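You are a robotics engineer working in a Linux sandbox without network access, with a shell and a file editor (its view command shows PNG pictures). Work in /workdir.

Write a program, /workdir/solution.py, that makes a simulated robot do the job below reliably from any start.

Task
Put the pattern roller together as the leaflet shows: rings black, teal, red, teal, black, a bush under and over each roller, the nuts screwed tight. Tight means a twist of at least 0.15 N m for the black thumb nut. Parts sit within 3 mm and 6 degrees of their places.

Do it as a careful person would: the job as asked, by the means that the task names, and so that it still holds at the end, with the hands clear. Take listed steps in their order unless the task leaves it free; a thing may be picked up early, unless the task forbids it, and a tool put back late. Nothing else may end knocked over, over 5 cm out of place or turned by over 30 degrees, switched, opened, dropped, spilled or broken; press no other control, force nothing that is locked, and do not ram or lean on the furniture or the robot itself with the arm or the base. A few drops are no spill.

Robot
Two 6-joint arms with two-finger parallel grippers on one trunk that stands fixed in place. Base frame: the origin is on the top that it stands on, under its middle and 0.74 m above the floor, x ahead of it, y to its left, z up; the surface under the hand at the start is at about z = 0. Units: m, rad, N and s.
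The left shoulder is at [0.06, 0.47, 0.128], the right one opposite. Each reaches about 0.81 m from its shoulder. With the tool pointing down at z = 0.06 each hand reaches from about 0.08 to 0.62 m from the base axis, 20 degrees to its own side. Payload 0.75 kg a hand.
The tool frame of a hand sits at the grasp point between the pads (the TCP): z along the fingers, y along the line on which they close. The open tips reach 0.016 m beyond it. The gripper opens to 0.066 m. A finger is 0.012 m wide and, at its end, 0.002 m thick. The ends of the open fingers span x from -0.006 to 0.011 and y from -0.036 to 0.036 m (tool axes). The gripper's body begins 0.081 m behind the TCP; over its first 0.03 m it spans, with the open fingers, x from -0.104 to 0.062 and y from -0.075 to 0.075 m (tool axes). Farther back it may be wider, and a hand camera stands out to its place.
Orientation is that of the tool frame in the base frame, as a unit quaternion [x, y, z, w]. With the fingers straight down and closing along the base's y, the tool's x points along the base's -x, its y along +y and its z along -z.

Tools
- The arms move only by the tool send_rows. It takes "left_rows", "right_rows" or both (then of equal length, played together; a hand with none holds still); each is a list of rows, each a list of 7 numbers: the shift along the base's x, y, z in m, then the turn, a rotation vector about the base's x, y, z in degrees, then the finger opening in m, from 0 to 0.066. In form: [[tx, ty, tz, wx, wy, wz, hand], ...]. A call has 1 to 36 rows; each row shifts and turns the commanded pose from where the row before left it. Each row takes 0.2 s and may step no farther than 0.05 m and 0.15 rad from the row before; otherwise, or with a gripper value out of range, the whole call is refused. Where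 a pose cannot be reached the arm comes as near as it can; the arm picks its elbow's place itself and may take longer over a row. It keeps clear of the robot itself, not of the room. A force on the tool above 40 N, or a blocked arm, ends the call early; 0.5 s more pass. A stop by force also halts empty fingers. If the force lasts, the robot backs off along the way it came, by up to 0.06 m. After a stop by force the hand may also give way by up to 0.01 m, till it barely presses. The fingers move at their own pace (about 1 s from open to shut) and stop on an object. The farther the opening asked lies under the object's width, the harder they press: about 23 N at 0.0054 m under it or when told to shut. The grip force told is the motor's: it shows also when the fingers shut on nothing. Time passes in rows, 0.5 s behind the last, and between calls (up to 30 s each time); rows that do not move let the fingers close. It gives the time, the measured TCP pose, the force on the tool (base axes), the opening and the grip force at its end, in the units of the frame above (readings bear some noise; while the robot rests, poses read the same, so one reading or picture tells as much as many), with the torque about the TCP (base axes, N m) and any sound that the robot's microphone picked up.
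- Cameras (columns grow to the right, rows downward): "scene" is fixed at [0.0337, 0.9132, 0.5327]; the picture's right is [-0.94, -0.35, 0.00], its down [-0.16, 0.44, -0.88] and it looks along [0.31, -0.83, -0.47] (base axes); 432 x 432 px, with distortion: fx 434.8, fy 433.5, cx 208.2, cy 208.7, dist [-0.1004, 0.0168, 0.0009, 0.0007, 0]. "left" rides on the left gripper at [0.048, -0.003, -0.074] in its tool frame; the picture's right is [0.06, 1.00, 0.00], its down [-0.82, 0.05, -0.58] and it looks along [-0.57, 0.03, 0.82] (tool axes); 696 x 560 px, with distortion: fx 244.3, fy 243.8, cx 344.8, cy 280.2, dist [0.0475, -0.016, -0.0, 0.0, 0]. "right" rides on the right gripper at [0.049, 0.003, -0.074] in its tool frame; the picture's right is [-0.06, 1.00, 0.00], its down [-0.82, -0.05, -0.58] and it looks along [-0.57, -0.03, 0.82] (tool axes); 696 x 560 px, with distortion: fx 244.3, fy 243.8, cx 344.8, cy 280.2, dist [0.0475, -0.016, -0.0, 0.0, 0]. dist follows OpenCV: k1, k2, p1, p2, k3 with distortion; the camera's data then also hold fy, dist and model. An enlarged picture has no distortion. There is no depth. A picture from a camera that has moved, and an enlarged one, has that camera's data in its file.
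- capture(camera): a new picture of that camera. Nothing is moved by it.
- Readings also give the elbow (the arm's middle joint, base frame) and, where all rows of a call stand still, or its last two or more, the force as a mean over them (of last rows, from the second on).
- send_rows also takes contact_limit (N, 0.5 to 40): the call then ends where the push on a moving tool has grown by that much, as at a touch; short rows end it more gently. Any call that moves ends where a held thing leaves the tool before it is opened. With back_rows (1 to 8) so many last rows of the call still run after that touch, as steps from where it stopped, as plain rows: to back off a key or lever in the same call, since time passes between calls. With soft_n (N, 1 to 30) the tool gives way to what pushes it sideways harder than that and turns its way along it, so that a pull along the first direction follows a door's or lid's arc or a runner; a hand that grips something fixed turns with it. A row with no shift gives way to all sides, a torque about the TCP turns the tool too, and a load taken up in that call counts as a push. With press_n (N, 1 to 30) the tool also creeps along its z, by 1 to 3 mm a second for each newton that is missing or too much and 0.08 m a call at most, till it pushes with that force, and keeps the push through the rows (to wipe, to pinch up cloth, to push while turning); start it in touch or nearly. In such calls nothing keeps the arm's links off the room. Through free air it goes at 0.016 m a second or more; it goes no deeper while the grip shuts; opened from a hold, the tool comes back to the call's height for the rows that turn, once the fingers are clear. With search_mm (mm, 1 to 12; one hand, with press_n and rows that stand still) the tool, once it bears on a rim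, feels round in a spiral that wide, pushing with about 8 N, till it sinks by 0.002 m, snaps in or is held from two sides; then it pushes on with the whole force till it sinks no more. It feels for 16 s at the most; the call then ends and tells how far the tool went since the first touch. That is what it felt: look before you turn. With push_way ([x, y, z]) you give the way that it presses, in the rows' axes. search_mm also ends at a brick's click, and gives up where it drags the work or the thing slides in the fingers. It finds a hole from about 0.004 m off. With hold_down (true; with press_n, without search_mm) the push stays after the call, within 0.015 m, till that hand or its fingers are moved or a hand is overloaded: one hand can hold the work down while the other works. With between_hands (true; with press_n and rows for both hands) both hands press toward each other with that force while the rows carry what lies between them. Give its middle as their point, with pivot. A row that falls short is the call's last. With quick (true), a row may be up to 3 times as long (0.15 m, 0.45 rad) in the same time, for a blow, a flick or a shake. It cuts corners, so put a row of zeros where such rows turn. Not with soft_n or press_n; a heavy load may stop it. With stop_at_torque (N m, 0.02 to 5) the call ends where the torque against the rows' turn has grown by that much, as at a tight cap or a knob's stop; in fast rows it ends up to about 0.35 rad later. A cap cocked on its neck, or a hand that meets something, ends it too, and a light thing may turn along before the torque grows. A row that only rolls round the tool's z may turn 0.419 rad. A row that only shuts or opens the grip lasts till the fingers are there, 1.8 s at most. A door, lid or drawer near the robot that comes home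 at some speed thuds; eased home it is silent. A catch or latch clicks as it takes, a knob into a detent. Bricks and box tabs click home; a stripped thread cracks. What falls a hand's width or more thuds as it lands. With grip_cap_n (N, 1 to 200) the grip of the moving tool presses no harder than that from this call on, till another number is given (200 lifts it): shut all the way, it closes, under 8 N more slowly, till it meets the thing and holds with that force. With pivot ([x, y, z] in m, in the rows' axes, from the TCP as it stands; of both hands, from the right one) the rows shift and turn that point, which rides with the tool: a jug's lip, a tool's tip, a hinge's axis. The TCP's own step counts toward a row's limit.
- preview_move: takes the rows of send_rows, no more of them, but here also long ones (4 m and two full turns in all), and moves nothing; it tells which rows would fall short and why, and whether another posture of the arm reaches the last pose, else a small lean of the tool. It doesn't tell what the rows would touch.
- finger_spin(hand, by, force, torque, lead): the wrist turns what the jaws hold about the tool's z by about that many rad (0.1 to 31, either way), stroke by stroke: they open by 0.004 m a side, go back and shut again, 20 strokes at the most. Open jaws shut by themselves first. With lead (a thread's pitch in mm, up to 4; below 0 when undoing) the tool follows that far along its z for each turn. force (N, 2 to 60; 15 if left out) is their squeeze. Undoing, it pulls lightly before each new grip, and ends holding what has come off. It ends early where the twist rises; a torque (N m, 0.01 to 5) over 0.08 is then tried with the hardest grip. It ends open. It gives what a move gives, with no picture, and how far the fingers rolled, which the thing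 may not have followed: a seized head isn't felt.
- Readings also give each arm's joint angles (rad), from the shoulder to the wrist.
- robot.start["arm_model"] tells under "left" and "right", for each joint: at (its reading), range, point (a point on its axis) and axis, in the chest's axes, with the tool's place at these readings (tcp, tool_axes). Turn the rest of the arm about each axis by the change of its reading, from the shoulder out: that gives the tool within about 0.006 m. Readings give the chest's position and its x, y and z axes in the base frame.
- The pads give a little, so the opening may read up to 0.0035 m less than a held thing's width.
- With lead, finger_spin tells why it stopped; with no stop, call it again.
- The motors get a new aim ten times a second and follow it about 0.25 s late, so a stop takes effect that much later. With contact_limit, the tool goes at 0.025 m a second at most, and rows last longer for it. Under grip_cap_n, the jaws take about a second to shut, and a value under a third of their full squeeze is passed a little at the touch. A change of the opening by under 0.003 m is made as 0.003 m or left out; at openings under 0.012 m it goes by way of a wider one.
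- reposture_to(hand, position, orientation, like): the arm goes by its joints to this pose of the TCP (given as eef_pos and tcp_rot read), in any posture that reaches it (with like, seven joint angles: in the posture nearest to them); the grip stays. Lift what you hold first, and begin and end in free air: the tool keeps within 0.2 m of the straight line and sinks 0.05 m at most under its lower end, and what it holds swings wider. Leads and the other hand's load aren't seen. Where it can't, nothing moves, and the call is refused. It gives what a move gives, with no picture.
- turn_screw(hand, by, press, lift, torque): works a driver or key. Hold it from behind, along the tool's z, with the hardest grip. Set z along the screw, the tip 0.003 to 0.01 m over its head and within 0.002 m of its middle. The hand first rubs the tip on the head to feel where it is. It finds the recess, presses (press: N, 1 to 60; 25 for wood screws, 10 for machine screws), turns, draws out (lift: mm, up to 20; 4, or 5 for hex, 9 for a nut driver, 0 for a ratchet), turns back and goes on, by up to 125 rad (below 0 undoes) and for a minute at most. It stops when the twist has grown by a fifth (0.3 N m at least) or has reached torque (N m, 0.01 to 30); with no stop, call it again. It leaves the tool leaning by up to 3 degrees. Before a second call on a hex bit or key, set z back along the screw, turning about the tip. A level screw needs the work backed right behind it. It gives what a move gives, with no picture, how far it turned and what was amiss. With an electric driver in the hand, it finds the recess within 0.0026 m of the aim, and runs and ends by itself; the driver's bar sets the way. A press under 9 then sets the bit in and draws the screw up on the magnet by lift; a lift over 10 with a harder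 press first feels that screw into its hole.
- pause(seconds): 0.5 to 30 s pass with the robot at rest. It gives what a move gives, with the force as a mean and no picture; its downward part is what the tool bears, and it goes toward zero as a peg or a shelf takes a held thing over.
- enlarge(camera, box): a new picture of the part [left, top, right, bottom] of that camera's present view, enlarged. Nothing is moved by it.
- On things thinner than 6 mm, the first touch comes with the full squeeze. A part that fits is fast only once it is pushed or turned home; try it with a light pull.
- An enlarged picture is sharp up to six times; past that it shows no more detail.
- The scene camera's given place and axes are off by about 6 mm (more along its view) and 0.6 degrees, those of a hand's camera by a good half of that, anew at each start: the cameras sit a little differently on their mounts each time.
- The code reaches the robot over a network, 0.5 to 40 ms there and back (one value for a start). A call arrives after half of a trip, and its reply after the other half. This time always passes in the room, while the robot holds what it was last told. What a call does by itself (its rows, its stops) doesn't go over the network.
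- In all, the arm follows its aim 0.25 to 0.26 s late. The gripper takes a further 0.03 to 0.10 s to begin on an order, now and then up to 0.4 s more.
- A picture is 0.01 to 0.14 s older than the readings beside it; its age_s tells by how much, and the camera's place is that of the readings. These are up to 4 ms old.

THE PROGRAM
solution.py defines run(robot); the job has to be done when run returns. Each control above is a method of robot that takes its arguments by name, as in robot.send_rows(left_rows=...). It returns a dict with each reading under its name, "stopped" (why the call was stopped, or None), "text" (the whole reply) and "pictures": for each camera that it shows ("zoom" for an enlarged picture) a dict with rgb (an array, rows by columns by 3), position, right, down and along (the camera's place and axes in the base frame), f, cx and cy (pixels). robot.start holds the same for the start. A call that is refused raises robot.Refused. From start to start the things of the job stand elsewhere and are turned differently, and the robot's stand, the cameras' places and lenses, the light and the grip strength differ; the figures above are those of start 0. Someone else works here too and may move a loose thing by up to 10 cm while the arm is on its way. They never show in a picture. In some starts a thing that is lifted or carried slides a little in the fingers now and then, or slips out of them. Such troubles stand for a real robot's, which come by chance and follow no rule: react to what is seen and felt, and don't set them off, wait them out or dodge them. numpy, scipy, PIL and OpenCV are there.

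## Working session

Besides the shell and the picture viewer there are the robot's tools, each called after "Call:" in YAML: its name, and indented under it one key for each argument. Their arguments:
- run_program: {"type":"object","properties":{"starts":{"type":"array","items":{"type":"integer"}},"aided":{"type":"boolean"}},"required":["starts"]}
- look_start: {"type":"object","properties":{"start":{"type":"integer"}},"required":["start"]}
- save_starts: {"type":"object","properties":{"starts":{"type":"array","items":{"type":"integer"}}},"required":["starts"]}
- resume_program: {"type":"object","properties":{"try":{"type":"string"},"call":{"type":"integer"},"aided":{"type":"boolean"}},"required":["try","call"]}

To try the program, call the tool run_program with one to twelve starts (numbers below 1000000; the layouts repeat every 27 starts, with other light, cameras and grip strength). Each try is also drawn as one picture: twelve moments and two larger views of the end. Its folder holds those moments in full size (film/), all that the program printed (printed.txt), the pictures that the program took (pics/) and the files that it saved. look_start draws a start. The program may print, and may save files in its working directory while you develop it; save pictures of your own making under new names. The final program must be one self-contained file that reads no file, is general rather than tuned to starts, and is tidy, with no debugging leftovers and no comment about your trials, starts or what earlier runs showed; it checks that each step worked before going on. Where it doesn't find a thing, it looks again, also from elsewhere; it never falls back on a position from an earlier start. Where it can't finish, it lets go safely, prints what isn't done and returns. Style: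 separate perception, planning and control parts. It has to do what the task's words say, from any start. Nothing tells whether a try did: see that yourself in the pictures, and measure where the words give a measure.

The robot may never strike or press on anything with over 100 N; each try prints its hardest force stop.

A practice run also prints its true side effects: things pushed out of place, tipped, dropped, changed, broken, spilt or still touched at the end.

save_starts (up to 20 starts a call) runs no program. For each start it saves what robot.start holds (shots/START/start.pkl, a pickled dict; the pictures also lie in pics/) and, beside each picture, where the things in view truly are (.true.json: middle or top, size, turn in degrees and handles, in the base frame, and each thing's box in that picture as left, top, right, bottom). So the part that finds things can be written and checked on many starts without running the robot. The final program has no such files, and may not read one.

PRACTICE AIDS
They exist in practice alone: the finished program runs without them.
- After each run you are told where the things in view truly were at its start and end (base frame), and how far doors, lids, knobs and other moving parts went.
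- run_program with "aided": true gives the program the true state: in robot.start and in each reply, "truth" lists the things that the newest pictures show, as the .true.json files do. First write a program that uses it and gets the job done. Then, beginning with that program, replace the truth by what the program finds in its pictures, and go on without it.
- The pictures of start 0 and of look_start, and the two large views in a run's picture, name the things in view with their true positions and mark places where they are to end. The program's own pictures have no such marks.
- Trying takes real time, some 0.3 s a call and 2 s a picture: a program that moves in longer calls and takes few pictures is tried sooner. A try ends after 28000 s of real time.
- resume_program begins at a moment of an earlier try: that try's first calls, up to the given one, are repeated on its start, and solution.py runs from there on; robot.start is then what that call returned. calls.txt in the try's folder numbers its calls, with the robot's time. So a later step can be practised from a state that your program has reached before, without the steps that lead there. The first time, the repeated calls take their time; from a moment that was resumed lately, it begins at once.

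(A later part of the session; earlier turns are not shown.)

```bash
cd /workdir; cat src/40_plan.py src/45_grasp.py; cat dev/strand_stub.py; cat dev/main_stub.py
```

```text
# ======================================================================================
# Planning: free space and ways through it
# ======================================================================================

WIDE_OPEN = 0.066
DOWN = np.diag([-1.0, 1.0, -1.0])
FAR = 30 * MM


def tool_axes(yaw, pitch=0.0):
    """The tool pointing down, tipped away from its camera by pitch and turned about the vertical by yaw."""
    return about_z(yaw) @ about_y(-pitch) @ DOWN


class Cluster:
    """Small spheres that stand for a piece of the hand or its load, in the tool frame."""

    def __init__(self, centres, radius):
        self.centres, self.radius = np.asarray(centres), radius
        self.hub = (self.centres.min(0) + self.centres.max(0)) / 2
        self.reach = np.linalg.norm(self.centres - self.hub, axis=1).max() + radius


def block(low, high, radius=9 * MM):
    inner = Box(np.multiply(low, MM) + 0.7 * radius, np.multiply(high, MM) - 0.7 * radius)
    return Cluster(inner.surface(1.9 * radius), radius)


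GRIPPER_BODY = [block((-30, -78, -112), (35, -26, -78)), block((-30, -26, -112), (35, 26, -78)),
                block((-30, 26, -112), (35, 78, -78)), block((30, -15, -102), (66, 15, -64)),
                block((-107, -37, -162), (-30, 37, -90)), Cluster([(0, 0, -0.13), (0, 0, -0.165), (0, 0, -0.2)], 0.048)]
# Cross sections of a finger in mm: z, then x from and to, then y beyond the pad from and to.
FINGER_SECTIONS = np.array([(-78, -28, 28, 7, 42), (-55, -28, 28, 7, 36), (-38, -22, 21, 5, 31),
                            (-25, -17, 16.1, 4, 19.7), (16, -2.5, 8.5, 0, 2)])


@functools.lru_cache(maxsize=64)
def finger_clusters(opening):
    clusters = []
    for levels, radius in (((16, 12, 8, 4, 0, -5), 0.0), ((-10, -16, -22, -29, -36), 1 * MM), ((-44, -53, -62, -72), 2 * MM)):
        points = []
        for z in levels:
            x0, x1, y0, y1 = (np.interp(z, FINGER_SECTIONS[:, 0], column) for column in FINGER_SECTIONS.T[1:])
            across, out = np.linspace(x0, x1, 3 + int((x1 - x0) / 12)), np.linspace(y0, y1, 2 + int((y1 - y0) / 9))
            points += [(x, y, z) for x in across for y in out if x in (x0, x1) or y in (y0, y1)]
        points = np.array(points) * MM + EY * opening / 2
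        clusters += [Cluster(points * (1, side, 1), radius) for side in (-1, 1)]
    return clusters


def load_clusters(shape, held):
    return [Cluster(apply(held, solid.surface(7 * MM)), 0.0) for solid in shape.hull]


def clearance(tools, clusters, solids):
    """The least distance between the clusters and the solids at each tool pose, up to FAR."""
    tools = np.asarray(tools).reshape(-1, 4, 4)
    R, p = tools[:, :3, :3].transpose(0, 2, 1), tools[:, None, :3, 3]
    hubs, reaches = np.array([c.hub for c in clusters]) @ R + p, np.array([c.reach for c in clusters])
    room = np.full(len(tools), FAR)
    for solid in solids:
        near = solid.distance(hubs) - reaches < room[:, None]
        for k in np.flatnonzero(near.any(0)):
            at = np.flatnonzero(near[:, k])
            distance = solid.distance(clusters[k].centres @ R[at] + p[at]).min(1) - clusters[k].radius
            room[at] = np.minimum(room[at], distance)
    return room


def trunk_solids(model):
    """The robot's trunk and, last, the foot of this arm."""
    foot, trunk = apply(model.base, model.chain.shoulder)[:2], model.base[:2, 3]
    return [Cylinder(0.06, 0, 0.06, *trunk), Cylinder(0.04, 0, 1, *trunk), Cylinder(0.075, 0, 0.18, *foot), Cylinder(0.115, 0, 0.02, *foot)]


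def arm_solids(model, q):
    shoulder, elbow, wrist, tool = model.links(q)
    return [rod_between(shoulder, elbow, 0.05), rod_between(elbow, wrist, 0.045), *trunk_solids(model)[2:],
            Placed(Box((-0.11, -0.08, -0.22), (0.07, 0.08, -0.06)), tool), Placed(Box((-0.03, -0.075, -0.06), (0.03, 0.075, 0.016)), tool)]


class Space:
    """The room that one arm has among these solids, with its fingers so far open and this load."""

    TRAVEL_ROOM = 16 * MM

    def __init__(self, model, solids, opening, load=()):
        self.model, self.opening = model, opening
        self.solids = [*solids, *SURROUNDINGS, *trunk_solids(model)]
        self.clusters = [*finger_clusters(round(opening, 3)), *GRIPPER_BODY, *load]
        self.barred = Cylinder(0.126, 0, 0.092, *model.chain.shoulder[:2])

    def room(self, postures, floors=True):
        """The clearance of the hand, its load and the forearm in each posture; none where the robot bars it, round its foot."""
        links = [self.model.links(q) for q in postures]
        room = clearance([link[3] for link in links], self.clusters, self.solids + (FLOORS if floors else []))
        share = np.linspace(0.3, 1, 7)[:, None]
        forearms = np.array([elbow + share * (wrist - elbow) for _, elbow, wrist, _ in links])
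        if forearms[..., 2].min() < 0.25 or forearms[..., 0].max() > 0.2:
            for solid in self.solids[:-2]:
                room = np.minimum(room, solid.distance(forearms).min(1) - 0.04)
        for k, (q, link) in enumerate(zip(postures, links)):
            if norm(link[3][:3, 3] - link[0]) < 0.3 and clearance(self.model.chain.forward(q), self.clusters, [self.barred])[0] < 0:
                room[k] = min(room[k], 0.0)
        return room

    def headroom(self, postures):
        """How far the fingertips stay above the board and the table; the rest of the hand has to stay 5 mm higher."""
        tools = [self.model.tool(q) for q in postures]
        return np.minimum(clearance(tools, self.clusters[:2], FLOORS), clearance(tools, self.clusters[2:], FLOORS) - 5 * MM)

    def is_clear(self, stops, end_room):
        """Whether a way keeps its distance; near its ends it needs little more room than they have."""
        for step in (0.05, 0.009):
            postures = way_through(stops, step)
            need = np.full(len(postures), self.TRAVEL_ROOM)
            for end, room in zip((stops[0], stops[-1]), end_room):
                need = np.minimum(need, [room - 1.5 * MM + 0.12 * stride(q, end) for q in postures])
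            if (self.room(postures) < need).any():
                return False
        return True

    def route(self, start, goal):
        """Postures to stop by on a clear way from start to goal."""
        end_room = self.room([start, goal])
        if self.is_clear([start, goal], end_room):
            return [goal]
        chance, detours = np.random.default_rng(0), []
        for lift in itertools.product((0, 0.04, 0.08, 0.14, 0.22), repeat=2):
            detours.append([self.raised(q, height) for q, height in zip((start, goal), lift) if height])
            middle = (start + goal) / 2
            detours.append([self.raised(q, height) for q, height in zip((start, middle, goal), (lift[0], max(lift) + 0.06, lift[1])) if height])
        detours.sort(key=lambda vias: sum(map(stride, [start, *vias], [*vias, goal])))
        for _ in range(120):
            detours.append([self.raised(start + (goal - start) * share + chance.normal(size=6) * (0.1, 0.1, 0.15, 0.1, 0.2, 0.3),
                                       chance.uniform(0.03, 0.25)) for share in chance.uniform((0, 0.6), (0.4, 1))])
        for vias in detours:
            if vias and all(self.model.ease(q) > 0 for q in vias) and self.is_clear([start, *vias, goal], end_room):
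                return [*vias, goal]
        raise Trouble("there is no clear way")

    def raised(self, q, height):
        """A posture with the hand higher up; where the arm is too short for that, it swings up."""
        T = self.model.tool(q)
        for share in (1, 0.6, 0.3):
            lifted = self.model.solve(shifted(T, share * height * EZ))
            if lifted is not None and np.abs(lifted - q).max() < 1.5:
                q, height = lifted, (1 - share) * height
                break
        radius = max(norm((T[:3, 3] - self.model.links(q)[0])[:2]), 0.25)
        return q - np.array([0, height / radius, 0, 0, 0, 0])


def stride(a, b):
    """Roughly how far the hand's outermost parts move between two postures."""
    return norm((a - b) * (0.55, 0.5, 0.42, 0.22, 0.24, 0.13))


def way_through(stops, step):
    """Postures along straight lines in joint space, about this far apart at the hand."""
    postures = []
    for a, b in zip(stops, stops[1:]):
        count = 1 + int(stride(a, b) / step)
        postures += [a + (b - a) * (i + 1) / count for i in range(count)]
    return postures


def viewpoint(space, now, points, screens, distance, earlier=()):
    """A posture near the present one from which the camera sees these points, from a direction unlike the earlier."""
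    target, options = points.mean(0), []
    for yaw, pitch, back in itertools.product(range(-180, 180, 20), range(-50, 51, 25), (0, 0.04, 0.09, 0.15)):
        R = tool_axes(yaw * DEG, pitch * DEG)
        T = pose(target - R @ (0.15 * back, 0, distance + back), R)
        q = space.model.solve(T)
        if q is not None:
            eye = apply(T, space.model.mount[:3, 3])
            likeness = sum(max(0.0, 0.75 - angle(eye - target, other - target)) for other in earlier)
            cost = 0.5 * stride(q, now) + 4 * back + 1.5 * likeness + 0.4 * max(0.0, 0.2 - space.model.ease(q))
            options.append((cost + 0.3 * max(0.0, angle(eye - target, EZ) - 0.6) + 1.5 * (abs(pitch) > 25), q, eye))
    options.sort(key=lambda option: option[0])
    best = (math.inf, None)
    for first in range(0, len(options), 16):
        batch = options[first:first + 16]
        for (cost, q, eye), room in zip(batch, space.room([option[1] for option in batch])):
            if room > 18 * MM and cost < best[0]:
                best = min(best, (cost + 2 * hidden(eye, points, screens).mean(), q), key=lambda option: option[0])
    if best[1] is None:
        raise Trouble("there is nowhere to look from")
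    return best[1]


def well_seen(view, spots):
    sight = spots - view.eye
    steep = np.linalg.norm(sight[:, :2], axis=1) < -0.85 * sight[:, 2]
    return view.shows(view.project(spots), 30) & (sight @ view.T[:3, 2] > 0.15) & steep


def survey_posture(space, now, spots, wanted, screens, lens, offset):
    """The posture from which the camera sees most of the wanted spots well, and which spots those are.
    offset shifts and turns the poses to choose from."""
    options = []
    for x, y, z, yaw, pitch in itertools.product((-0.15, -0.05, 0.06), np.arange(-0.42, 0.43, 0.12), (0.2, 0.25),
                                                 range(-180, 180, 45), (-20, 0)):
        T = pose(offset[:3] + (x, y, z), tool_axes(offset[3] + yaw * DEG, pitch * DEG))
        q = space.model.solve(T)
        if q is not None:
            lens.T = T @ space.model.mount
            seen = well_seen(lens, spots)
            options.append(((wanted * seen).sum() / (1 + 0.5 * stride(q, now)), q, lens.eye, seen))
    options.sort(key=lambda option: -option[0])
    best = (0, None, None)
    for gain, q, eye, seen in options:
        if gain <= best[0]:
            break
        if space.room([q])[0] > 25 * MM:
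            clear = seen & ~hidden(eye, spots, screens)
            best = max(best, (gain * (wanted * clear).sum() / (wanted * seen).sum(), q, clear), key=lambda option: option[0])
    return best[1:]


# ======================================================================================
# Planning: how to hold a part, take it and put it down
# ======================================================================================

# held: the part's pose in the tool frame; width: between the pads
Hold = namedtuple("Hold", "held width cost")
# poses: the part's equivalent poses there, each with a cost; the rest are heights above them:
# hover to begin from, and entered, the highest at which it may be let go
Seat = namedtuple("Seat", "poses hover entered stud screwed")
# back: how far off the hand begins its approach
Pick = namedtuple("Pick", "cost hold symmetry opening back")
# pose: the part's pose at the seat; release: how far above that it is let go
Put = namedtuple("Put", "cost pose release")
# start: the tool's pose behind the part; stroke: its shift from there
Push = namedtuple("Push", "cost start stroke")

BEARINGS = [about_z(k * 15 * DEG) for k in range(24)]
UPSIDE_DOWN = about_y(math.pi)
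LET_GO, PUSH_GAP, PUSH_BACK = 9 * MM, 13 * MM, 40 * MM
# Tilts in degrees at which a part may be put on the board, each with a cost
UPRIGHT, TIPPED, LYING = [(0, 0.0), (20, 0.7), (-20, 0.7)], [(29, 0.0), (-29, 0.0)], [(90, 0.0), (-90, 0.0)]


def symmetries(shape):
    """The turns that leave a part as it is."""
    turns = [np.eye(3)] if shape is HANDLE else BEARINGS[::12] if shape is PLATE else BEARINGS
    return turns + [UPSIDE_DOWN @ R for R in turns if shape.reversible]


def hold_at(anchor, R, width, cost, pad=PAD):
    """The hold with the pads' middle at a point of the part, and the tool's axes R in the part's frame."""
    return Hold(inverse(pose(anchor - R @ pad, R)), width, cost)


def lowest_level(shape, pitch):
    """How far above a standing part's middle the pads' middle is when the fingertips just clear the board."""
    return (5 * math.cos(pitch) + 5.5 * abs(math.sin(pitch)) + 1.5) * MM - shape.height / 2


def holds(shape):
    if shape is HANDLE:
        return [hold_at(0.043 * EZ, tool_axes(yaw, pitch * DEG), 23.3 * MM, abs(pitch - 15) / 100 + 0.4 * (pitch > 45))
                for yaw, pitch in itertools.product((0, math.pi), range(-100, 101, 10))]
    if shape is PLATE:
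        return [hold_at((0, along, level), tool_axes(math.pi / 2, pitch * DEG), shape.width, cost + 20 * abs(along))
                for along, pitch in itertools.product((0, -0.012, 0.012), range(-45, 51, 5))
                for level, cost in ((0, abs(pitch - 15) / 100), (lowest_level(shape, pitch * DEG) - 0.7 * MM, 1 + abs(pitch) / 40))]
    found = []
    for pitch in np.arange(-150, 151, 10) * DEG if shape is NUT else np.arange(-60, 71, 10) * DEG:
        lowest = lowest_level(shape, pitch)
        level = max(lowest, shape.height / 2 - 10 * MM - 0.1 * shape.height)
        if shape is NUT:
            level = lowest if abs(pitch) < 1 else -5 * MM
        found.append(hold_at(level * EZ, tool_axes(0, pitch), shape.width, 0.5 * abs(pitch - 5 * DEG)))
    if shape is NUT:
        endwise = [about_z((pitch - 90) * DEG) @ turn(math.pi / 2 * EX) @ tool_axes(yaw) for pitch in (-15, 0, 15) for yaw in (0, math.pi)]
        found += [hold_at(np.zeros(3), R, shape.height, 3.0) for R in endwise]
    return found


SPINNING_HOLD = hold_at(-3 * MM * EZ, DOWN, NUT.width, 0.0, PAD * (0, 1, 1))


def stud_seat(shape, stud, bottom):
    """The seat of a part whose underside ends at this level round a stud; the side plate's is round the middle one."""
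    place = (0, stud, bottom + shape.height / 2)
    turns = [R for R in symmetries(shape) if R[2, 2] > 0 or shape is HANDLE]
    return Seat([(pose(place, R), 0.0) for R in turns], TIP + 6 * MM - bottom, max(2.5 * MM, SHOULDER - 14 * MM - bottom), stud, shape is NUT)


def board_seat(shape, spot, tilts):
    poses = [(resting(shape, spot, R @ about_y(tilt * DEG)), cost) for tilt, cost in tilts for R in BEARINGS]
    return Seat(poses, 25 * MM, 2.5 * MM, None, False)


def ways_to_stand(shape):
    """The tilts from which a part that is let go comes to stand upright, the better ones first."""
    return [] if shape is HANDLE else [UPRIGHT] if shape is FOAM else [UPRIGHT, TIPPED]


def strain(model, postures):
    return 3 * max(0.0, 0.22 - min(map(model.ease, postures)))


def plan_put(model, solids, hold, seat, now=None, slack=-0.04):
    """The best way to bring a part so held to its seat, or None."""
    space, to_tool, options = Space(model, solids, min(WIDE_OPEN, hold.width + LET_GO)), inverse(hold.held), []
    rises = np.r_[seat.hover + 8 * MM, seat.hover, np.linspace(seat.entered, 0, 1 + math.ceil(seat.entered / 0.015))]
    for P, cost in seat.poses:
        T, postures = P @ to_tool, []
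        for rise in rises if T[2, 2] < (-0.96 if seat.screwed else 0.2) else ():
            q = model.solve(shifted(T, rise * EZ), slack)
            if q is None or (postures and np.abs(q - postures[-1]).max() > 0.8):
                break
            postures.append(q)
        if len(postures) > 2:
            cost += strain(model, postures[:3]) + (0 if now is None else 0.2 * stride(now, postures[0]))
            options.append((cost + (0.4 * abs(postures[0][5] + 2.6) if seat.screwed and now is not None else 0), P, postures))
    best = None
    for cost, P, postures in sorted(options, key=lambda option: option[0]):
        if best and cost >= best.cost:
            break
        room = space.room(postures, floors=False)
        needed = np.where(rises[:len(room)] > seat.entered, 6 * MM, np.where(rises[:len(room)] < seat.entered, 5 * MM, 0.5 * MM))
        needed[-1] = 0.5 * MM if len(room) == len(rises) and room[-2] > 3.2 * MM else needed[-1]
        clear = int(np.cumprod((room > needed) & (space.headroom(postures) > 0.5 * MM)).sum())
        if clear > 2:
            put = Put(cost + 8 * rises[clear - 1] + 40 * max(0.0, 12 * MM - room[:2].min()), P, rises[clear - 1])
            best = put if best is None or put.cost < best.cost else best
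    return best


def lift_of(part):
    """How far a part has to be lifted straight up."""
    return 55 * MM if part.shape is HANDLE and tilt_of(HANDLE, part.T) < 8 * DEG else 18 * MM


def plan_pick(model, solids, part, hold, now, least_room=1.5 * MM):
    """The best way to take a part with this hold, or None. The solids include the part."""
    to_tool, options = inverse(hold.held), []
    for S in symmetries(part.shape):
        T = part.T @ pose(R=S) @ to_tool
        postures = [model.solve(shifted(T, way), -0.02) for way in (0, lift_of(part) * EZ, -0.04 * T[:3, 2])] if T[2, 2] < -0.3 else [None]
        if all(q is not None and np.abs(q - postures[0]).max() < 0.8 for q in postures):
            repeat = sum(max(0.0, 0.5 - 0.7 * norm(gap(T, tried)[3:])) for tried in part.tried)
            options.append((strain(model, postures) + 0.1 * stride(now, postures[0]) + 0.3 * abs(T[2, 1]) + repeat, S, T, postures[0]))
    best = None
    for play in (13 * MM, 8 * MM) if options else ():
        space = Space(model, solids, min(WIDE_OPEN, hold.width + play))
        grasps = [option[3] for option in options]
        rooms, headrooms = space.room(grasps, floors=False), space.headroom(grasps)
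        for (cost, S, T, _), room, headroom in sorted(zip(options, rooms, headrooms), key=lambda row: row[0][0] - 150 * min(row[1], 6 * MM)):
            cost += 150 * (6 * MM - min(room, 6 * MM))
            if room < least_room or headroom < 0.5 * MM or (best and cost >= best.cost):
                continue
            backs = np.arange(1, 11) * 7.5 * MM
            way = list(itertools.takewhile(lambda q: q is not None, (model.solve(shifted(T, -back * T[:3, 2])) for back in backs)))
            along = space.room(way, floors=False)
            free = np.flatnonzero((along > 10 * MM) & (backs[:len(way)] > 20 * MM))
            if len(free) and along[:free[0] + 1].min() > least_room:
                cost += 150 * max(0.0, min(room, 6 * MM) - along[:free[0] + 1].min())
                pick = Pick(cost, hold, pose(R=S), space.opening, backs[free[0]])
                best = pick if best is None or pick.cost < best.cost else best
    return best


def plan_transfer(model, scene, others, part, seat, now, choice=None):
    """The best pick after which this arm can bring the part to its seat, with the cost of both; or None."""
    with_part, without = scene.solids() + others, scene.solids(part) + others
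    best = None
    for hold in sorted(choice or holds(part.shape), key=lambda hold: hold.cost):
        if best and hold.cost >= best.cost:
            break
        pick = plan_pick(model, with_part, part, hold, now)
        put = plan_put(model, without, hold, seat) if pick and not (best and pick.cost + hold.cost >= best.cost) else None
        if put and (best is None or pick.cost + hold.cost + put.cost < best.cost):
            best = pick._replace(cost=pick.cost + hold.cost + put.cost)
    return best


def ways_out(part, solids):
    """The level shifts that a part has room for, short ones first. The side plate can only be pushed lengthwise."""
    body, obstacles = load_clusters(part.shape, pose()), solids + FLOORS + SURROUNDINGS
    headings = [R[:, 0] for R in BEARINGS[::2]]
    if part.shape is PLATE:
        headings = [way * unit(axis * (1, 1, 0)) for axis in (part.T[:3, 1], EY) if abs(axis @ part.T[:3, 1]) > 0.85 for way in (1, -1)]
    least, found = min(0.0, clearance(part.T, body, obstacles)[0]) - 2 * MM, []
    for heading in headings:
        ways = np.arange(1, 19)[:, None] * 10 * MM * heading
        fits = (clearance([shifted(part.T, way) for way in ways], body, obstacles) > least) & (ground(part.place + ways) == ground(part.place))
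        found += list(ways[np.cumprod(fits) > 0][2::3])
    return sorted(found, key=lambda way: round(norm(way), 3))


def pose_after(part, way):
    """How a part lies once it is pushed this way and free: as before, or flat if it is the side plate."""
    R = about_z(math.atan2(-part.T[0, 1], part.T[1, 1])) if part.shape is PLATE else part.T[:3, :3]
    return resting(part.shape, part.place + way, R)


def plan_push(model, solids, part, way, now):
    """The best way to push a part along with the shut fingers, or None. The solids don't include the part."""
    space, heading, corners = Space(model, solids, 0.0), unit(way), apply(part.T, part.shape.corners)
    rear = corners[corners @ heading < (corners @ heading).min() + 1.5 * MM].mean(0)
    tip = np.r_[(rear - PUSH_GAP * heading)[:2], ground(part.place) + np.clip(rear[2] - ground(part.place) - 5 * MM, 0, 4 * MM)]
    stroke, options = (PUSH_GAP + min(norm(way) + 0.01, 0.07)) * heading, []
    for lean, bearing, yaw in itertools.product((0, 15, 30, 40), BEARINGS[::2], range(0, 360, 30)):
        R = turn(lean * DEG * bearing[:, 0]) @ tool_axes(yaw * DEG)
        T = pose(tip - R @ (PAD[0], 0, 16 * MM) + (5.5 * abs(R[2, 0]) + 2 * abs(R[2, 1])) * MM * EZ, R)
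        back = -PUSH_BACK * R[:, 2]
        postures = [model.solve(shifted(T, shift)) for shift in (back, back / 2, 0, stroke / 2, stroke, stroke + back)]
        if all(q is not None and np.abs(q - postures[0]).max() < 0.8 for q in postures):
            options.append((lean / 100 + strain(model, postures) + 0.1 * stride(now, postures[0]), T, postures))
    best = None
    for cost, T, postures in sorted(options, key=lambda option: option[0]):
        if best and cost >= best.cost:
            break
        room = space.room(postures, floors=False)
        if room.min() > 3 * MM and clearance([model.tool(q) for q in postures[:3]], space.clusters, part.solids).min() > 2 * MM:
            push = Push(cost + 100 * max(0.0, 10 * MM - room.min()), T, stroke)
            best = push if best is None or push.cost < best.cost else best
    return best


def free_spots(scene, part, models):
    """Places on the board with room for a part and the fingers, those first that all these arms reach with ease."""
    spots = np.array([(x, y, 0.03) for x in np.arange(-0.12, 0.16, 0.02) for y in np.arange(-0.4, 0.37, 0.02)])
    room = np.min([solid.distance(spots) for solid in scene.solids(part)], axis=0) - part.shape.width / 2
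    tall = np.min([solid.distance(spots + 0.1 * EZ) for solid in scene.solids(part)], axis=0)
    stretch = np.max([np.linalg.norm((spots - apply(model.base, model.chain.shoulder))[:, :2], axis=1) for model in models], axis=0)
    cost = 10 * np.abs(stretch - 0.45) + 20 * np.maximum(0, 0.05 - room) + 15 * np.maximum(0, 0.11 - tall)
    found = []
    for k in np.argsort(cost):
        if room[k] > 22 * MM and len(found) < 8 and all(norm(spots[k] - spot) > 0.035 for spot in found):
            found.append(spots[k])
    return found


def inspection_posture(space, T, points, load, lens):
    """A posture near the tool pose T from which the camera sees these points beside the held part."""
    camera_side = unit((T[:3, :3] @ space.model.mount[:3, 3]) * (1, 1, 0))
    options = []
    for back, aside, up in itertools.product((-0.12, -0.08, -0.04, *np.arange(-0.01, 0.09, 0.01)), (0, 0.02, -0.02, 0.035, -0.035),
                                             (-0.07, -0.035, 0.006, 0.018, 0.03, 0.045)):
        there = shifted(T, up * EZ - back * camera_side + aside * cross(EZ, camera_side))
        lens.T = there @ space.model.mount
        covered = max(Placed(solid, there).blocks(lens.eye, points, 5 * MM).mean() for solid in load)
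        options.append((math.hypot(back, 1.2 * aside, up) + 0.3 * max(covered, 1 - lens.shows(lens.project(points), 50).mean()), there))
    for _, there in sorted(options, key=lambda option: option[0]):
        q = space.model.solve(there, 0.02)
        if q is not None and space.room([q])[0] > 8 * MM:
            return q
    raise Trouble("there is no room to look past the held part")
"dev only: leaves nuts on the side plate beside their studs, to practise the recovery"
import sys; sys.path.insert(0,'/workdir/dev')
from drops import *
LEFT={}
_sn=Job.start_nut
def start_nut(s,hand,seat):
    if LEFT.setdefault(seat.stud,1)>0:
        LEFT[seat.stud]-=1; T,put=s.line_up(hand,seat); r=RNG[0]
        way=1 if seat.stud==POST else -1 if seat.stud==END_ROD else r.choice((-1,1))
        off=np.array([r.uniform(-.011,.011),way*r.uniform(.016,.024),0])
        hand.settle(shifted(T,off+seat.hover*EZ),1*MM); hand.slide(shifted(T,off+3*MM*EZ),3*MM); note('STRAND',off/MM,seat.stud/MM)
        s.leave_on_stud(hand,put); raise Trouble('test stranding')
    return _sn(s,hand,seat)
Job.start_nut=start_nut
def main(job):
    seed(job); job.get_bearings(); mapped(job)
    try: job.do(STEPS[11:]); job.go_over_nuts()
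    finally: job.withdraw()
run=lab(main)
import sys; sys.path.insert(0,'/workdir/dev')
from lab import *
def main(job):
    job.get_bearings(); mapped(job)
    try: job.clear_round_cage(); job.do(STEPS); job.go_over_nuts()
    finally: job.withdraw()
run=lab(main)
```

```bash
cd /workdir; grep -l "made out there" runs/0{3[6-9],4*}_*/{out,printed}.txt 2>/dev/null | head -30; grep -h "made out there" runs/0{3[6-9],4*}_*/{out,printed}.txt 2>/dev/null | sed 's/^[ 0-9.]*//' | sort | uniq -c; cat src/50_control.py; cat dev/lab.py dev/drops.py
```

```text
runs/045_start294/printed.txt
      1 The white bush was felt to go on, but can't be made out there.


# ======================================================================================
# Control: one arm with its gripper and camera
# ======================================================================================

class Link:
    """The robot, with its newest readings."""

    def __init__(self, robot):
        self.robot, self.readings = robot, dict(robot.start)

    def call(self, name, **arguments):
        try:
            reply = getattr(self.robot, name)(**arguments)
        except self.robot.Refused as refusal:
            raise Trouble(f"{name} was refused: {refusal}")
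        self.readings.update({key: value for key, value in reply.items() if key != "pictures"})
        return reply


class Hand:
    """The joints are soft, so their aims have to lead them by what friction and weight take."""

    FRICTION = np.array([0.005, 0.010, 0.009, 0.003, 0.003, 0.0065])
    SAG_PER_LEVER = np.array([0, 0.035, 0.010, 0.05, 0.02, 0])
    RUN_UP = np.array([0.010, 0.012, 0.016, 0.02, 0.025, 0.03])

    def __init__(self, link, side):
        self.link, self.side = link, side
        start = link.robot.start
        self.chain = Chain(start["arm_model"][side], np.array(start["chest position"]))
        self.misreading, self.evidence = np.zeros(6), 0.05 * np.eye(6)
        self.told_mount = inverse(self.told) @ View(start["pictures"][side]).told
        self.model = Kinematics(self.chain, self.told_mount)
        self.first_view = self.view_of(start["pictures"][side])
        self.lens = copy.copy(self.first_view)
        self.opening, self.load, self.held_width, self.idle_twists = WIDE_OPEN, None, 0.0, []
        self.forget_aim()

    def reading(self, name):
        return self.link.readings[f"{self.side}_{name}"]

    @property
    def told(self):
        R = Rotation.from_quat(self.reading("tcp_rot")).as_matrix()
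        return pose(self.reading("eef_pos") + np.c_[R, np.eye(3)] @ self.misreading, R)

    def reconcile(self, told):
        """The tool's place is read with a steady error that its camera's is free of. Each picture tells more of that error."""
        slopes, miss = np.c_[told[:3, :3], np.eye(3)], np.clip(told[:3, 3] - self.told[:3, 3], -1.5 * MM, 1.5 * MM)
        self.evidence = self.evidence + slopes.T @ slopes
        self.misreading = self.misreading + np.linalg.solve(self.evidence, slopes.T @ miss)

    @property
    def width(self):
        return self.reading("width")

    @property
    def has_load(self):
        return self.load is not None and self.width > 0.6 * self.held_width

    def joints_at(self, told):
        read = np.array(self.reading("joint angles"))[MOVING_JOINTS] * self.chain.signs
        q = self.chain.solve(told, read)
        return q if q is not None and np.abs(q - read).max() < 0.15 else read

    @property
    def q(self):
        return self.joints_at(self.told)

    @property
    def tool(self):
        return self.model.tool(self.q)

    def aim_for(self, q):
        points, axes = self.chain.axes(q)
        levers = (axes * np.cross(apply(self.chain.forward(q), (0, 0, -0.11)) - points, EZ)).sum(1)
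        return nudged(self.chain.forward(q + self.FRICTION * self.heading + self.SAG_PER_LEVER * levers), self.bias)

    def forget_aim(self):
        """After a stop the robot aims at about where it stands."""
        self.wish, self.heading, self.bias = self.q, np.zeros(6), np.zeros(6)
        self.aim, self.aim_known = self.aim_for(self.wish), False

    def fix_aim(self):
        """In free air, tells the robot its aim outright. Where it refuses, the next chance is taken."""
        if not self.aim_known:
            with contextlib.suppress(Trouble):
                self.link.call("reposture_to", hand=self.side, position=self.aim[:3, 3].tolist(), like=list(self.reading("joint angles")),
                               orientation=Rotation.from_matrix(self.aim[:3, :3]).as_quat().tolist())
                self.aim_known = True

    def trim(self, gain):
        """At rest in free air, takes up what the arm still lags behind."""
        self.wish = self.q
        self.bias = self.bias + gain * gap(self.aim_for(self.wish), self.aim)

    def send(self, postures, opening=None, **options):
        """Plays a row for each posture (None: stand still), more for a long step. Tells whether all were played."""
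        self.opening = self.opening if opening is None else float(np.clip(opening, 0, WIDE_OPEN))
        steps = []
        for q in postures:
            step = np.zeros(6)
            if q is not None:
                self.heading, self.wish = np.clip(self.heading + (q - self.wish) / 0.001, -1, 1), q
                step = gap(self.aim, self.aim_for(q))
                self.aim = nudged(self.aim, step)
            count = 1 + int(max(norm(step[:3]) / 0.049, norm(step[3:]) / 0.148))
            steps += [step / count] * count
        return self.play(steps, **options)

    def play(self, steps, **options):
        for first in range(0, len(steps), 36):
            rows = [[*map(float, step[:3]), *map(float, step[3:] / DEG), self.opening] for step in steps[first:first + 36]]
            reply = self.link.call("send_rows", **{f"{self.side}_rows": rows}, **options)
            if reply["stopped"] or any("out of reach" in key for key in reply):
                self.forget_aim()
                return False
        return True

    def roll(self, to, pace=0.41):
        """Turns the last joint to an angle. Returns the torque that holds against that turn at the end."""
        by = to - self.wish[5]
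        count, step = 1 + int(abs(by) / pace), np.r_[0, 0, 0, by * self.aim[:3, 2]]
        self.aim, self.wish = nudged(self.aim, step), np.r_[self.wish[:5], to]
        if not self.play([step / count] * count):
            raise Trouble(f"the {self.side} wrist was held up: {self.link.readings['stopped'] or 'out of reach'}")
        return -math.copysign(1, by) * float(self.told[:3, 2] @ self.reading("torque"))

    def move(self, postures, opening=None, **options):
        if not self.send(postures, opening, **options):
            raise Trouble(f"the {self.side} arm was held up: {self.link.readings['stopped'] or 'out of reach'}")

    def grip(self, opening, **options):
        self.send([None], opening, **options)
        return self.width

    def posture(self, T):
        q = self.model.solve(T, slack=0.035)
        if q is None:
            raise Trouble(f"the {self.side} hand can't reach there")
        return q

    def straight(self, start, end, step):
        """Postures along a straight way between two tool poses."""
        way = gap(start, end)
        count = 1 + int(max(norm(way[:3]), 0.3 * norm(way[3:])) / step)
        return [self.posture(nudged(start, way * (i + 1) / count)) for i in range(count)]

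    def swing_to(self, stops, opening=None):
        """Goes by way of these postures, pausing at each."""
        postures = []
        for a, b in zip([self.q, *stops], stops):
            postures += [*way_through([a, b], 0.04), None]
        self.move(postures, opening)
        self.fix_aim()
        self.trim(0.5)

    def slide(self, T, step=8 * MM, **options):
        """Goes straight on to T."""
        self.move(self.straight(self.model.tool(self.wish), T, step) + [None], **options)

    def rub(self, T, reach, bearings):
        """Strokes to and fro through T, level, along each of these bearings."""
        strokes = [shifted(T, share * reach * about_z(bearing)[:, 0]) for bearing in bearings for share in (1, 1, 0.3, -0.3, -1, -1, 0)]
        self.move([self.posture(there) for there in strokes] + [None])

    def settle(self, T, tolerance, way=-EZ, point=(0, 0, 0)):
        """Brings a point of the tool to rest at T along the way given, so that friction holds every joint back alike each time."""
        q, bias = self.posture(T), self.bias
        change = self.posture(shifted(T, 4 * MM * way)) - q
        signs = np.where(np.abs(change) > 3e-4, np.sign(change), np.sign(q - self.q + 1e-9))
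        for attempt in range(11):
            self.move([q - signs * self.RUN_UP * share for share in (1, 1, 0.5, 0)] + [None])
            miss = apply(self.tool, point) - apply(T, point)
            across = norm(miss - (miss @ way) * way)
            if across < tolerance + 0.018 * MM * attempt ** 2 and abs(miss @ way) < 2 * MM + tolerance:
                break
            if attempt and across > 6.5 * MM:
                self.bias = bias
                raise Trouble(f"the {self.side} hand is held back")
            self.trim(1.0 if attempt == 0 else 0.6)
        self.wish = q
        note("settled", attempt, across / MM, miss @ way / MM)

    def look(self, points=None, finest=0.15 * MM):
        """A picture: the whole one, or one enlarged to show these points with pixels no finer than that."""
        zoom = 1.0
        if points is not None:
            self.lens.T = self.model.camera(self.q)
            uv, pixel = np.clip(self.lens.project(points), 0, self.lens.size), self.lens.pixel_size(points.mean(0))
            zoom = min(pixel / finest, *(self.lens.size / (np.ptp(uv, axis=0) + 24 * MM / pixel)))
        if zoom < 1.2:
            picture = self.link.call("capture", camera=self.side)["pictures"][self.side]
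        else:
            half = self.lens.size / zoom / 2
            middle = np.clip((uv.min(0) + uv.max(0)) / 2, half, self.lens.size - half)
            box = [int(v) for v in (*(middle - half), *(middle + half))]
            picture = self.link.call("enlarge", camera=self.side, box=box)["pictures"]["zoom"]
        return self.view_of(picture)

    def present_lens(self):
        """The lens with what the fingers hide at their present opening."""
        lens = copy.copy(self.lens)
        lens.T, lens.free = self.model.mount, np.ones_like(lens.free)
        Fingers(self.width).mask(lens, pose())
        return lens

    def view_of(self, picture):
        view = View(picture)
        view.hand, view.opening = self, self.width
        told = view.told @ inverse(self.told_mount)
        self.reconcile(told)
        view.q = self.joints_at(told)
        view.T = self.model.camera(view.q)
        Fingers(view.opening).mask(view, self.model.tool(view.q))
        return view
import sys,glob,time,pickle,json
for _f in sorted(glob.glob('/workdir/src/[0-6]*.py')): exec(compile(open(_f).read(),_f,'exec'))
from probe import Log
from PIL import Image
np.set_printoptions(precision=1,suppress=True,linewidth=170)
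J=[None]; NPIC=[0]
def note(*a):
    f=lambda x: '%.2f'%x if isinstance(x,float) and abs(x)>=.1 else '%.3f'%x if isinstance(x,float) else str(x)
    print('%4.0f'%J[0].link.readings['time_s'] if J[0] else '','p%d'%NPIC[0],*map(f,a))
def draw(v,shape,T,img=None,screens=(),reach=3):
    img=(255*(v.rgb/255)**.7).astype(np.uint8) if img is None else img
    s=Sighting(v,shape,T,reach,screens)
    if len(s.points):
        m,w=s.match(T,2.0)
        for u,ww in zip(s.uv,w): cv2.circle(img,tuple(np.round(u*16).astype(int)),16,(0,255,0) if ww>0.3 else (255,0,255),-1,cv2.LINE_AA,4)
    return img
N=[0]
def show(tag,v,*things):
    img=None
    for sh,T in things: img=draw(v,sh,T,img)
    N[0]+=1; Image.fromarray(v.rgb if img is None else img).save(f'v{N[0]:03d}_{tag}.jpg',quality=92)
FITS={}; VIEWS={}
_vo=Hand.view_of
def _view_of(s,pic):
    v=_vo(s,pic); v.pic=pic; v.n=NPIC[0]; return v
Hand.view_of=_view_of
_look=Hand.look
def _lk(s,*a,**k):
    NPIC[0]+=1; v=_look(s,*a,**k)
    VIEWS[v.n]=dict(side=s.side,q=v.q,T=v.T,mount=s.model.mount,opening=v.opening,doubt=s.model.doubt(v.q),load=s.load and (s.load.shape.name,s.load.T.copy())); return v
Hand.look=_lk
_fs=fit_shape
def fit_shape(views,shape,T,prior,reaches,screens=(),expected=None,pivot=None):
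    f=_fs(views,shape,T,prior,reaches,screens,expected,pivot)
    v=views[0]
    if J[0] and hasattr(v,'n') and not isinstance(shape,Fingers) and reaches and reaches[-1]<=3:
        key=(getattr(shape,'name',type(shape).__name__),)+tuple(np.round(T[:3,3]/.04).astype(int)); d=FITS.setdefault(v.n,{})
        if key not in d or d[key][0]<f.score: d[key]=(f.score,f.count,inverse(v.T)@f.T,inverse(v.T)@T)
    return f
SHAPES={s.name:s for s in KIT}; SHAPES.update(Bench=Bench(),Cage=Cage())
def state(job):
    return dict(hands={h.side:{k:getattr(h,k) for k in('model','misreading','evidence','told_mount','aim','bias','aim_known','wish','heading','opening','held_width')}|dict(load=h.load and (h.load.shape.name,h.load.T.copy())) for h in job.hands},
        loose=[(p.shape.name,p.T,p.merit) for p in job.scene.loose],mounted=[(p.shape.name,p.T,p.merit) for p in job.scene.mounted],parked=[h.side for h in job.parked],calls=len(job.link.robot.log)-1+BASE[0])
BASE=[0]
def restore(job,st):
    for h in job.hands:
        for k,v in st['hands'][h.side].items(): setattr(h,k,v)
        h.load=h.load and Part(SHAPES[h.load[0]],h.load[1])
    job.scene.loose=[Part(SHAPES[n],T,m) for n,T,m in st['loose']]; job.scene.mounted=[Part(SHAPES[n],T,m) for n,T,m in st['mounted']]
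    job.parked={h for h in job.hands if h.side in st['parked']}; BASE[0]=st['calls']
_ds=Job.do_step
def _do_step(s,*step):
    k=[i for i,x in enumerate(STEPS) if x==step][0]; st=state(s); pickle.dump(st,open(f'state{k}.pkl','wb')); note('step',k,'call',st['calls'],'cpu %.0f'%time.process_time())
    return _ds(s,*step)
Job.do_step=_do_step
def mapped(job):
    for sh in KIT: print('  ',sh.name,' '.join('(%.0f,%.0f,%.0f t%.0f m%.2f)'%(*p.place*1e3,tilt_of(sh,p.T)/DEG,p.merit) for p in job.scene.loose if p.shape is sh))
def lab(f,resume=None):
    def run(robot):
        sys.stdout=open('out.txt','w',buffering=1); L=Log(robot)
        if resume:
            d=glob.glob(f'/workdir/runs/{resume[0]}')[0]; first=pickle.load(open(d+'/first.pkl','rb')); L.start={**first,**{k:v for k,v in robot.start.items() if k!='pictures'}}
            L.start['pictures']=first['pictures']
        else: first=robot.start
        pickle.dump(first,open('first.pkl','wb'))
        job=J[0]=Job(L)
        if resume: restore(job,pickle.load(open(d+f'/state{resume[1]}.pkl','rb')))
        try: f(job)
        except Exception:
            import traceback; traceback.print_exc(file=sys.stdout)
        finally:
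            note('end','cpu %.0f'%time.process_time()); L.save(); pickle.dump((VIEWS,FITS),open('views.pkl','wb')); pickle.dump(state(job),open('state_end.pkl','wb')); sys.stdout.close(); sys.stdout=sys.__stdout__
    return run
"dev only: lets a carried part go at a random row, to practise the recovery"
import sys; sys.path.insert(0,'/workdir/dev')
from lab import *
ARMED=[None]; WANT=[lambda part: False]; RNG=[None]; REACH=[0.02,0.14]
_take=Workplace.take
def take(s,hand,part,pick):
    _take(s,hand,part,pick)
    ARMED[0]=[hand,RNG[0].uniform(*REACH),0.0] if WANT[0](part) else None
Workplace.take=take
_call=Link.call
def call(s,name,**a):
    if name=='send_rows' and ARMED[0] and ARMED[0][0].load:
        hand,far,gone=ARMED[0]; key=hand.side+'_rows'
        if key in a:
            rows=[list(r) for r in a[key]]; d=gone+np.cumsum([norm(r[:3]) for r in rows]); k=np.flatnonzero(d>far)
            if len(k):
                k=k[0]; ARMED[0]=None; rows=rows[:k+2]
                for r in rows[k:]: r[6]=min(.066,hand.held_width+.012)
                rows[-1][:6]=[.5*x for x in rows[-1][:6]]
                _call(s,name,**{key:rows+[[0]*6+[rows[-1][6]]]}); reply=dict(_call(s,name,**{key:[[0]*7]}))
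                note('DROP',hand.load.shape.name,far,hand.tool[:3,3]/MM,hand.width/MM)
                reply['stopped']=s.readings['stopped']='test drop'; return reply
            ARMED[0][2]=d[-1]
    return _call(s,name,**a)
Link.call=call
def seed(job): RNG[0]=np.random.default_rng(int(job.link.robot.start['pictures']['left']['rgb'].astype(np.int64).sum()))
```

```bash
cd /workdir; ls runs | tail -40; cat dev/truth_stub.py dev/drop_stub.py; df -h /workdir | tail -1
```

```text
041_start62
042_start0
042_start12
042_start2
042_start50
042_start6
042_start8
043_start50
043_start6
043_start66
043_start70
043_start74
043_start83
044_start104
044_start109
044_start113
044_start118
044_start122
044_start124
044_start127
044_start129
044_start133
044_start85
044_start89
044_start92
045_start247
045_start251
045_start254
045_start266
045_start272
045_start276
045_start279
045_start285
045_start290
045_start294
045_start300
045_start315
046_start276
046_start294
046_start315
"dev only, aided: the job up to the plate, logging where the held part truly is"
import sys; sys.path.insert(0,'/workdir/dev')
from lab import *
CAGE=[np.array([.33,.04,0])]
WORD={BUSH:'bush',NUT:'nut',FOAM:'foam',HANDLE:'handle',PLATE:'side plate'}
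def true_of(s,shape,P):
    tr=s.link.readings.get('truth') or []
    for t in tr:
        if t['name']=='roller cage': CAGE[0]=np.array(t['centre'])*(1,1,0)
    c=[t for t in tr if WORD.get(shape,'ring') in t['name']]
    if not c: return 'not listed'
    t=min(c,key=lambda t:norm(np.array(t['centre'])-CAGE[0]-P[:3,3]))
    return 'true-est',(np.array(t['centre'])-CAGE[0]-P[:3,3])/MM,'tilt',t.get('tilt'),round(tilt_of(shape,P)/DEG)
_ml=Job.measure_load
def measure_load(s,hand,view=None):
    try: _ml(s,hand,view)
    finally:
        if hand.load: note('TRUE',*true_of(s,hand.load.shape,hand.tool@hand.load.T),'in tool',hand.load.T[:3,3]/MM,hand.load.T[:3,2])
Job.measure_load=measure_load
def main(job):
    job.get_bearings(); mapped(job)
    try: job.clear_round_cage(); job.do(STEPS[:12])
    finally: job.withdraw()
run=lab(main)
import sys; sys.path.insert(0,'/workdir/dev')
from drops import *
def main(job):
    seed(job); job.get_bearings(); mapped(job); REACH[:]=0.01,0.10
    WANT[0]=lambda part: RNG[0].random()<{BUSH:.25,FOAM:.5,HANDLE:.55,PLATE:.55,NUT:.25}.get(part.shape,.25)
    try: job.clear_round_cage(); job.do(STEPS); job.go_over_nuts()
    finally: job.withdraw()
run=lab(main)
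/dev/vda        252G   10G   72G  13% /
```

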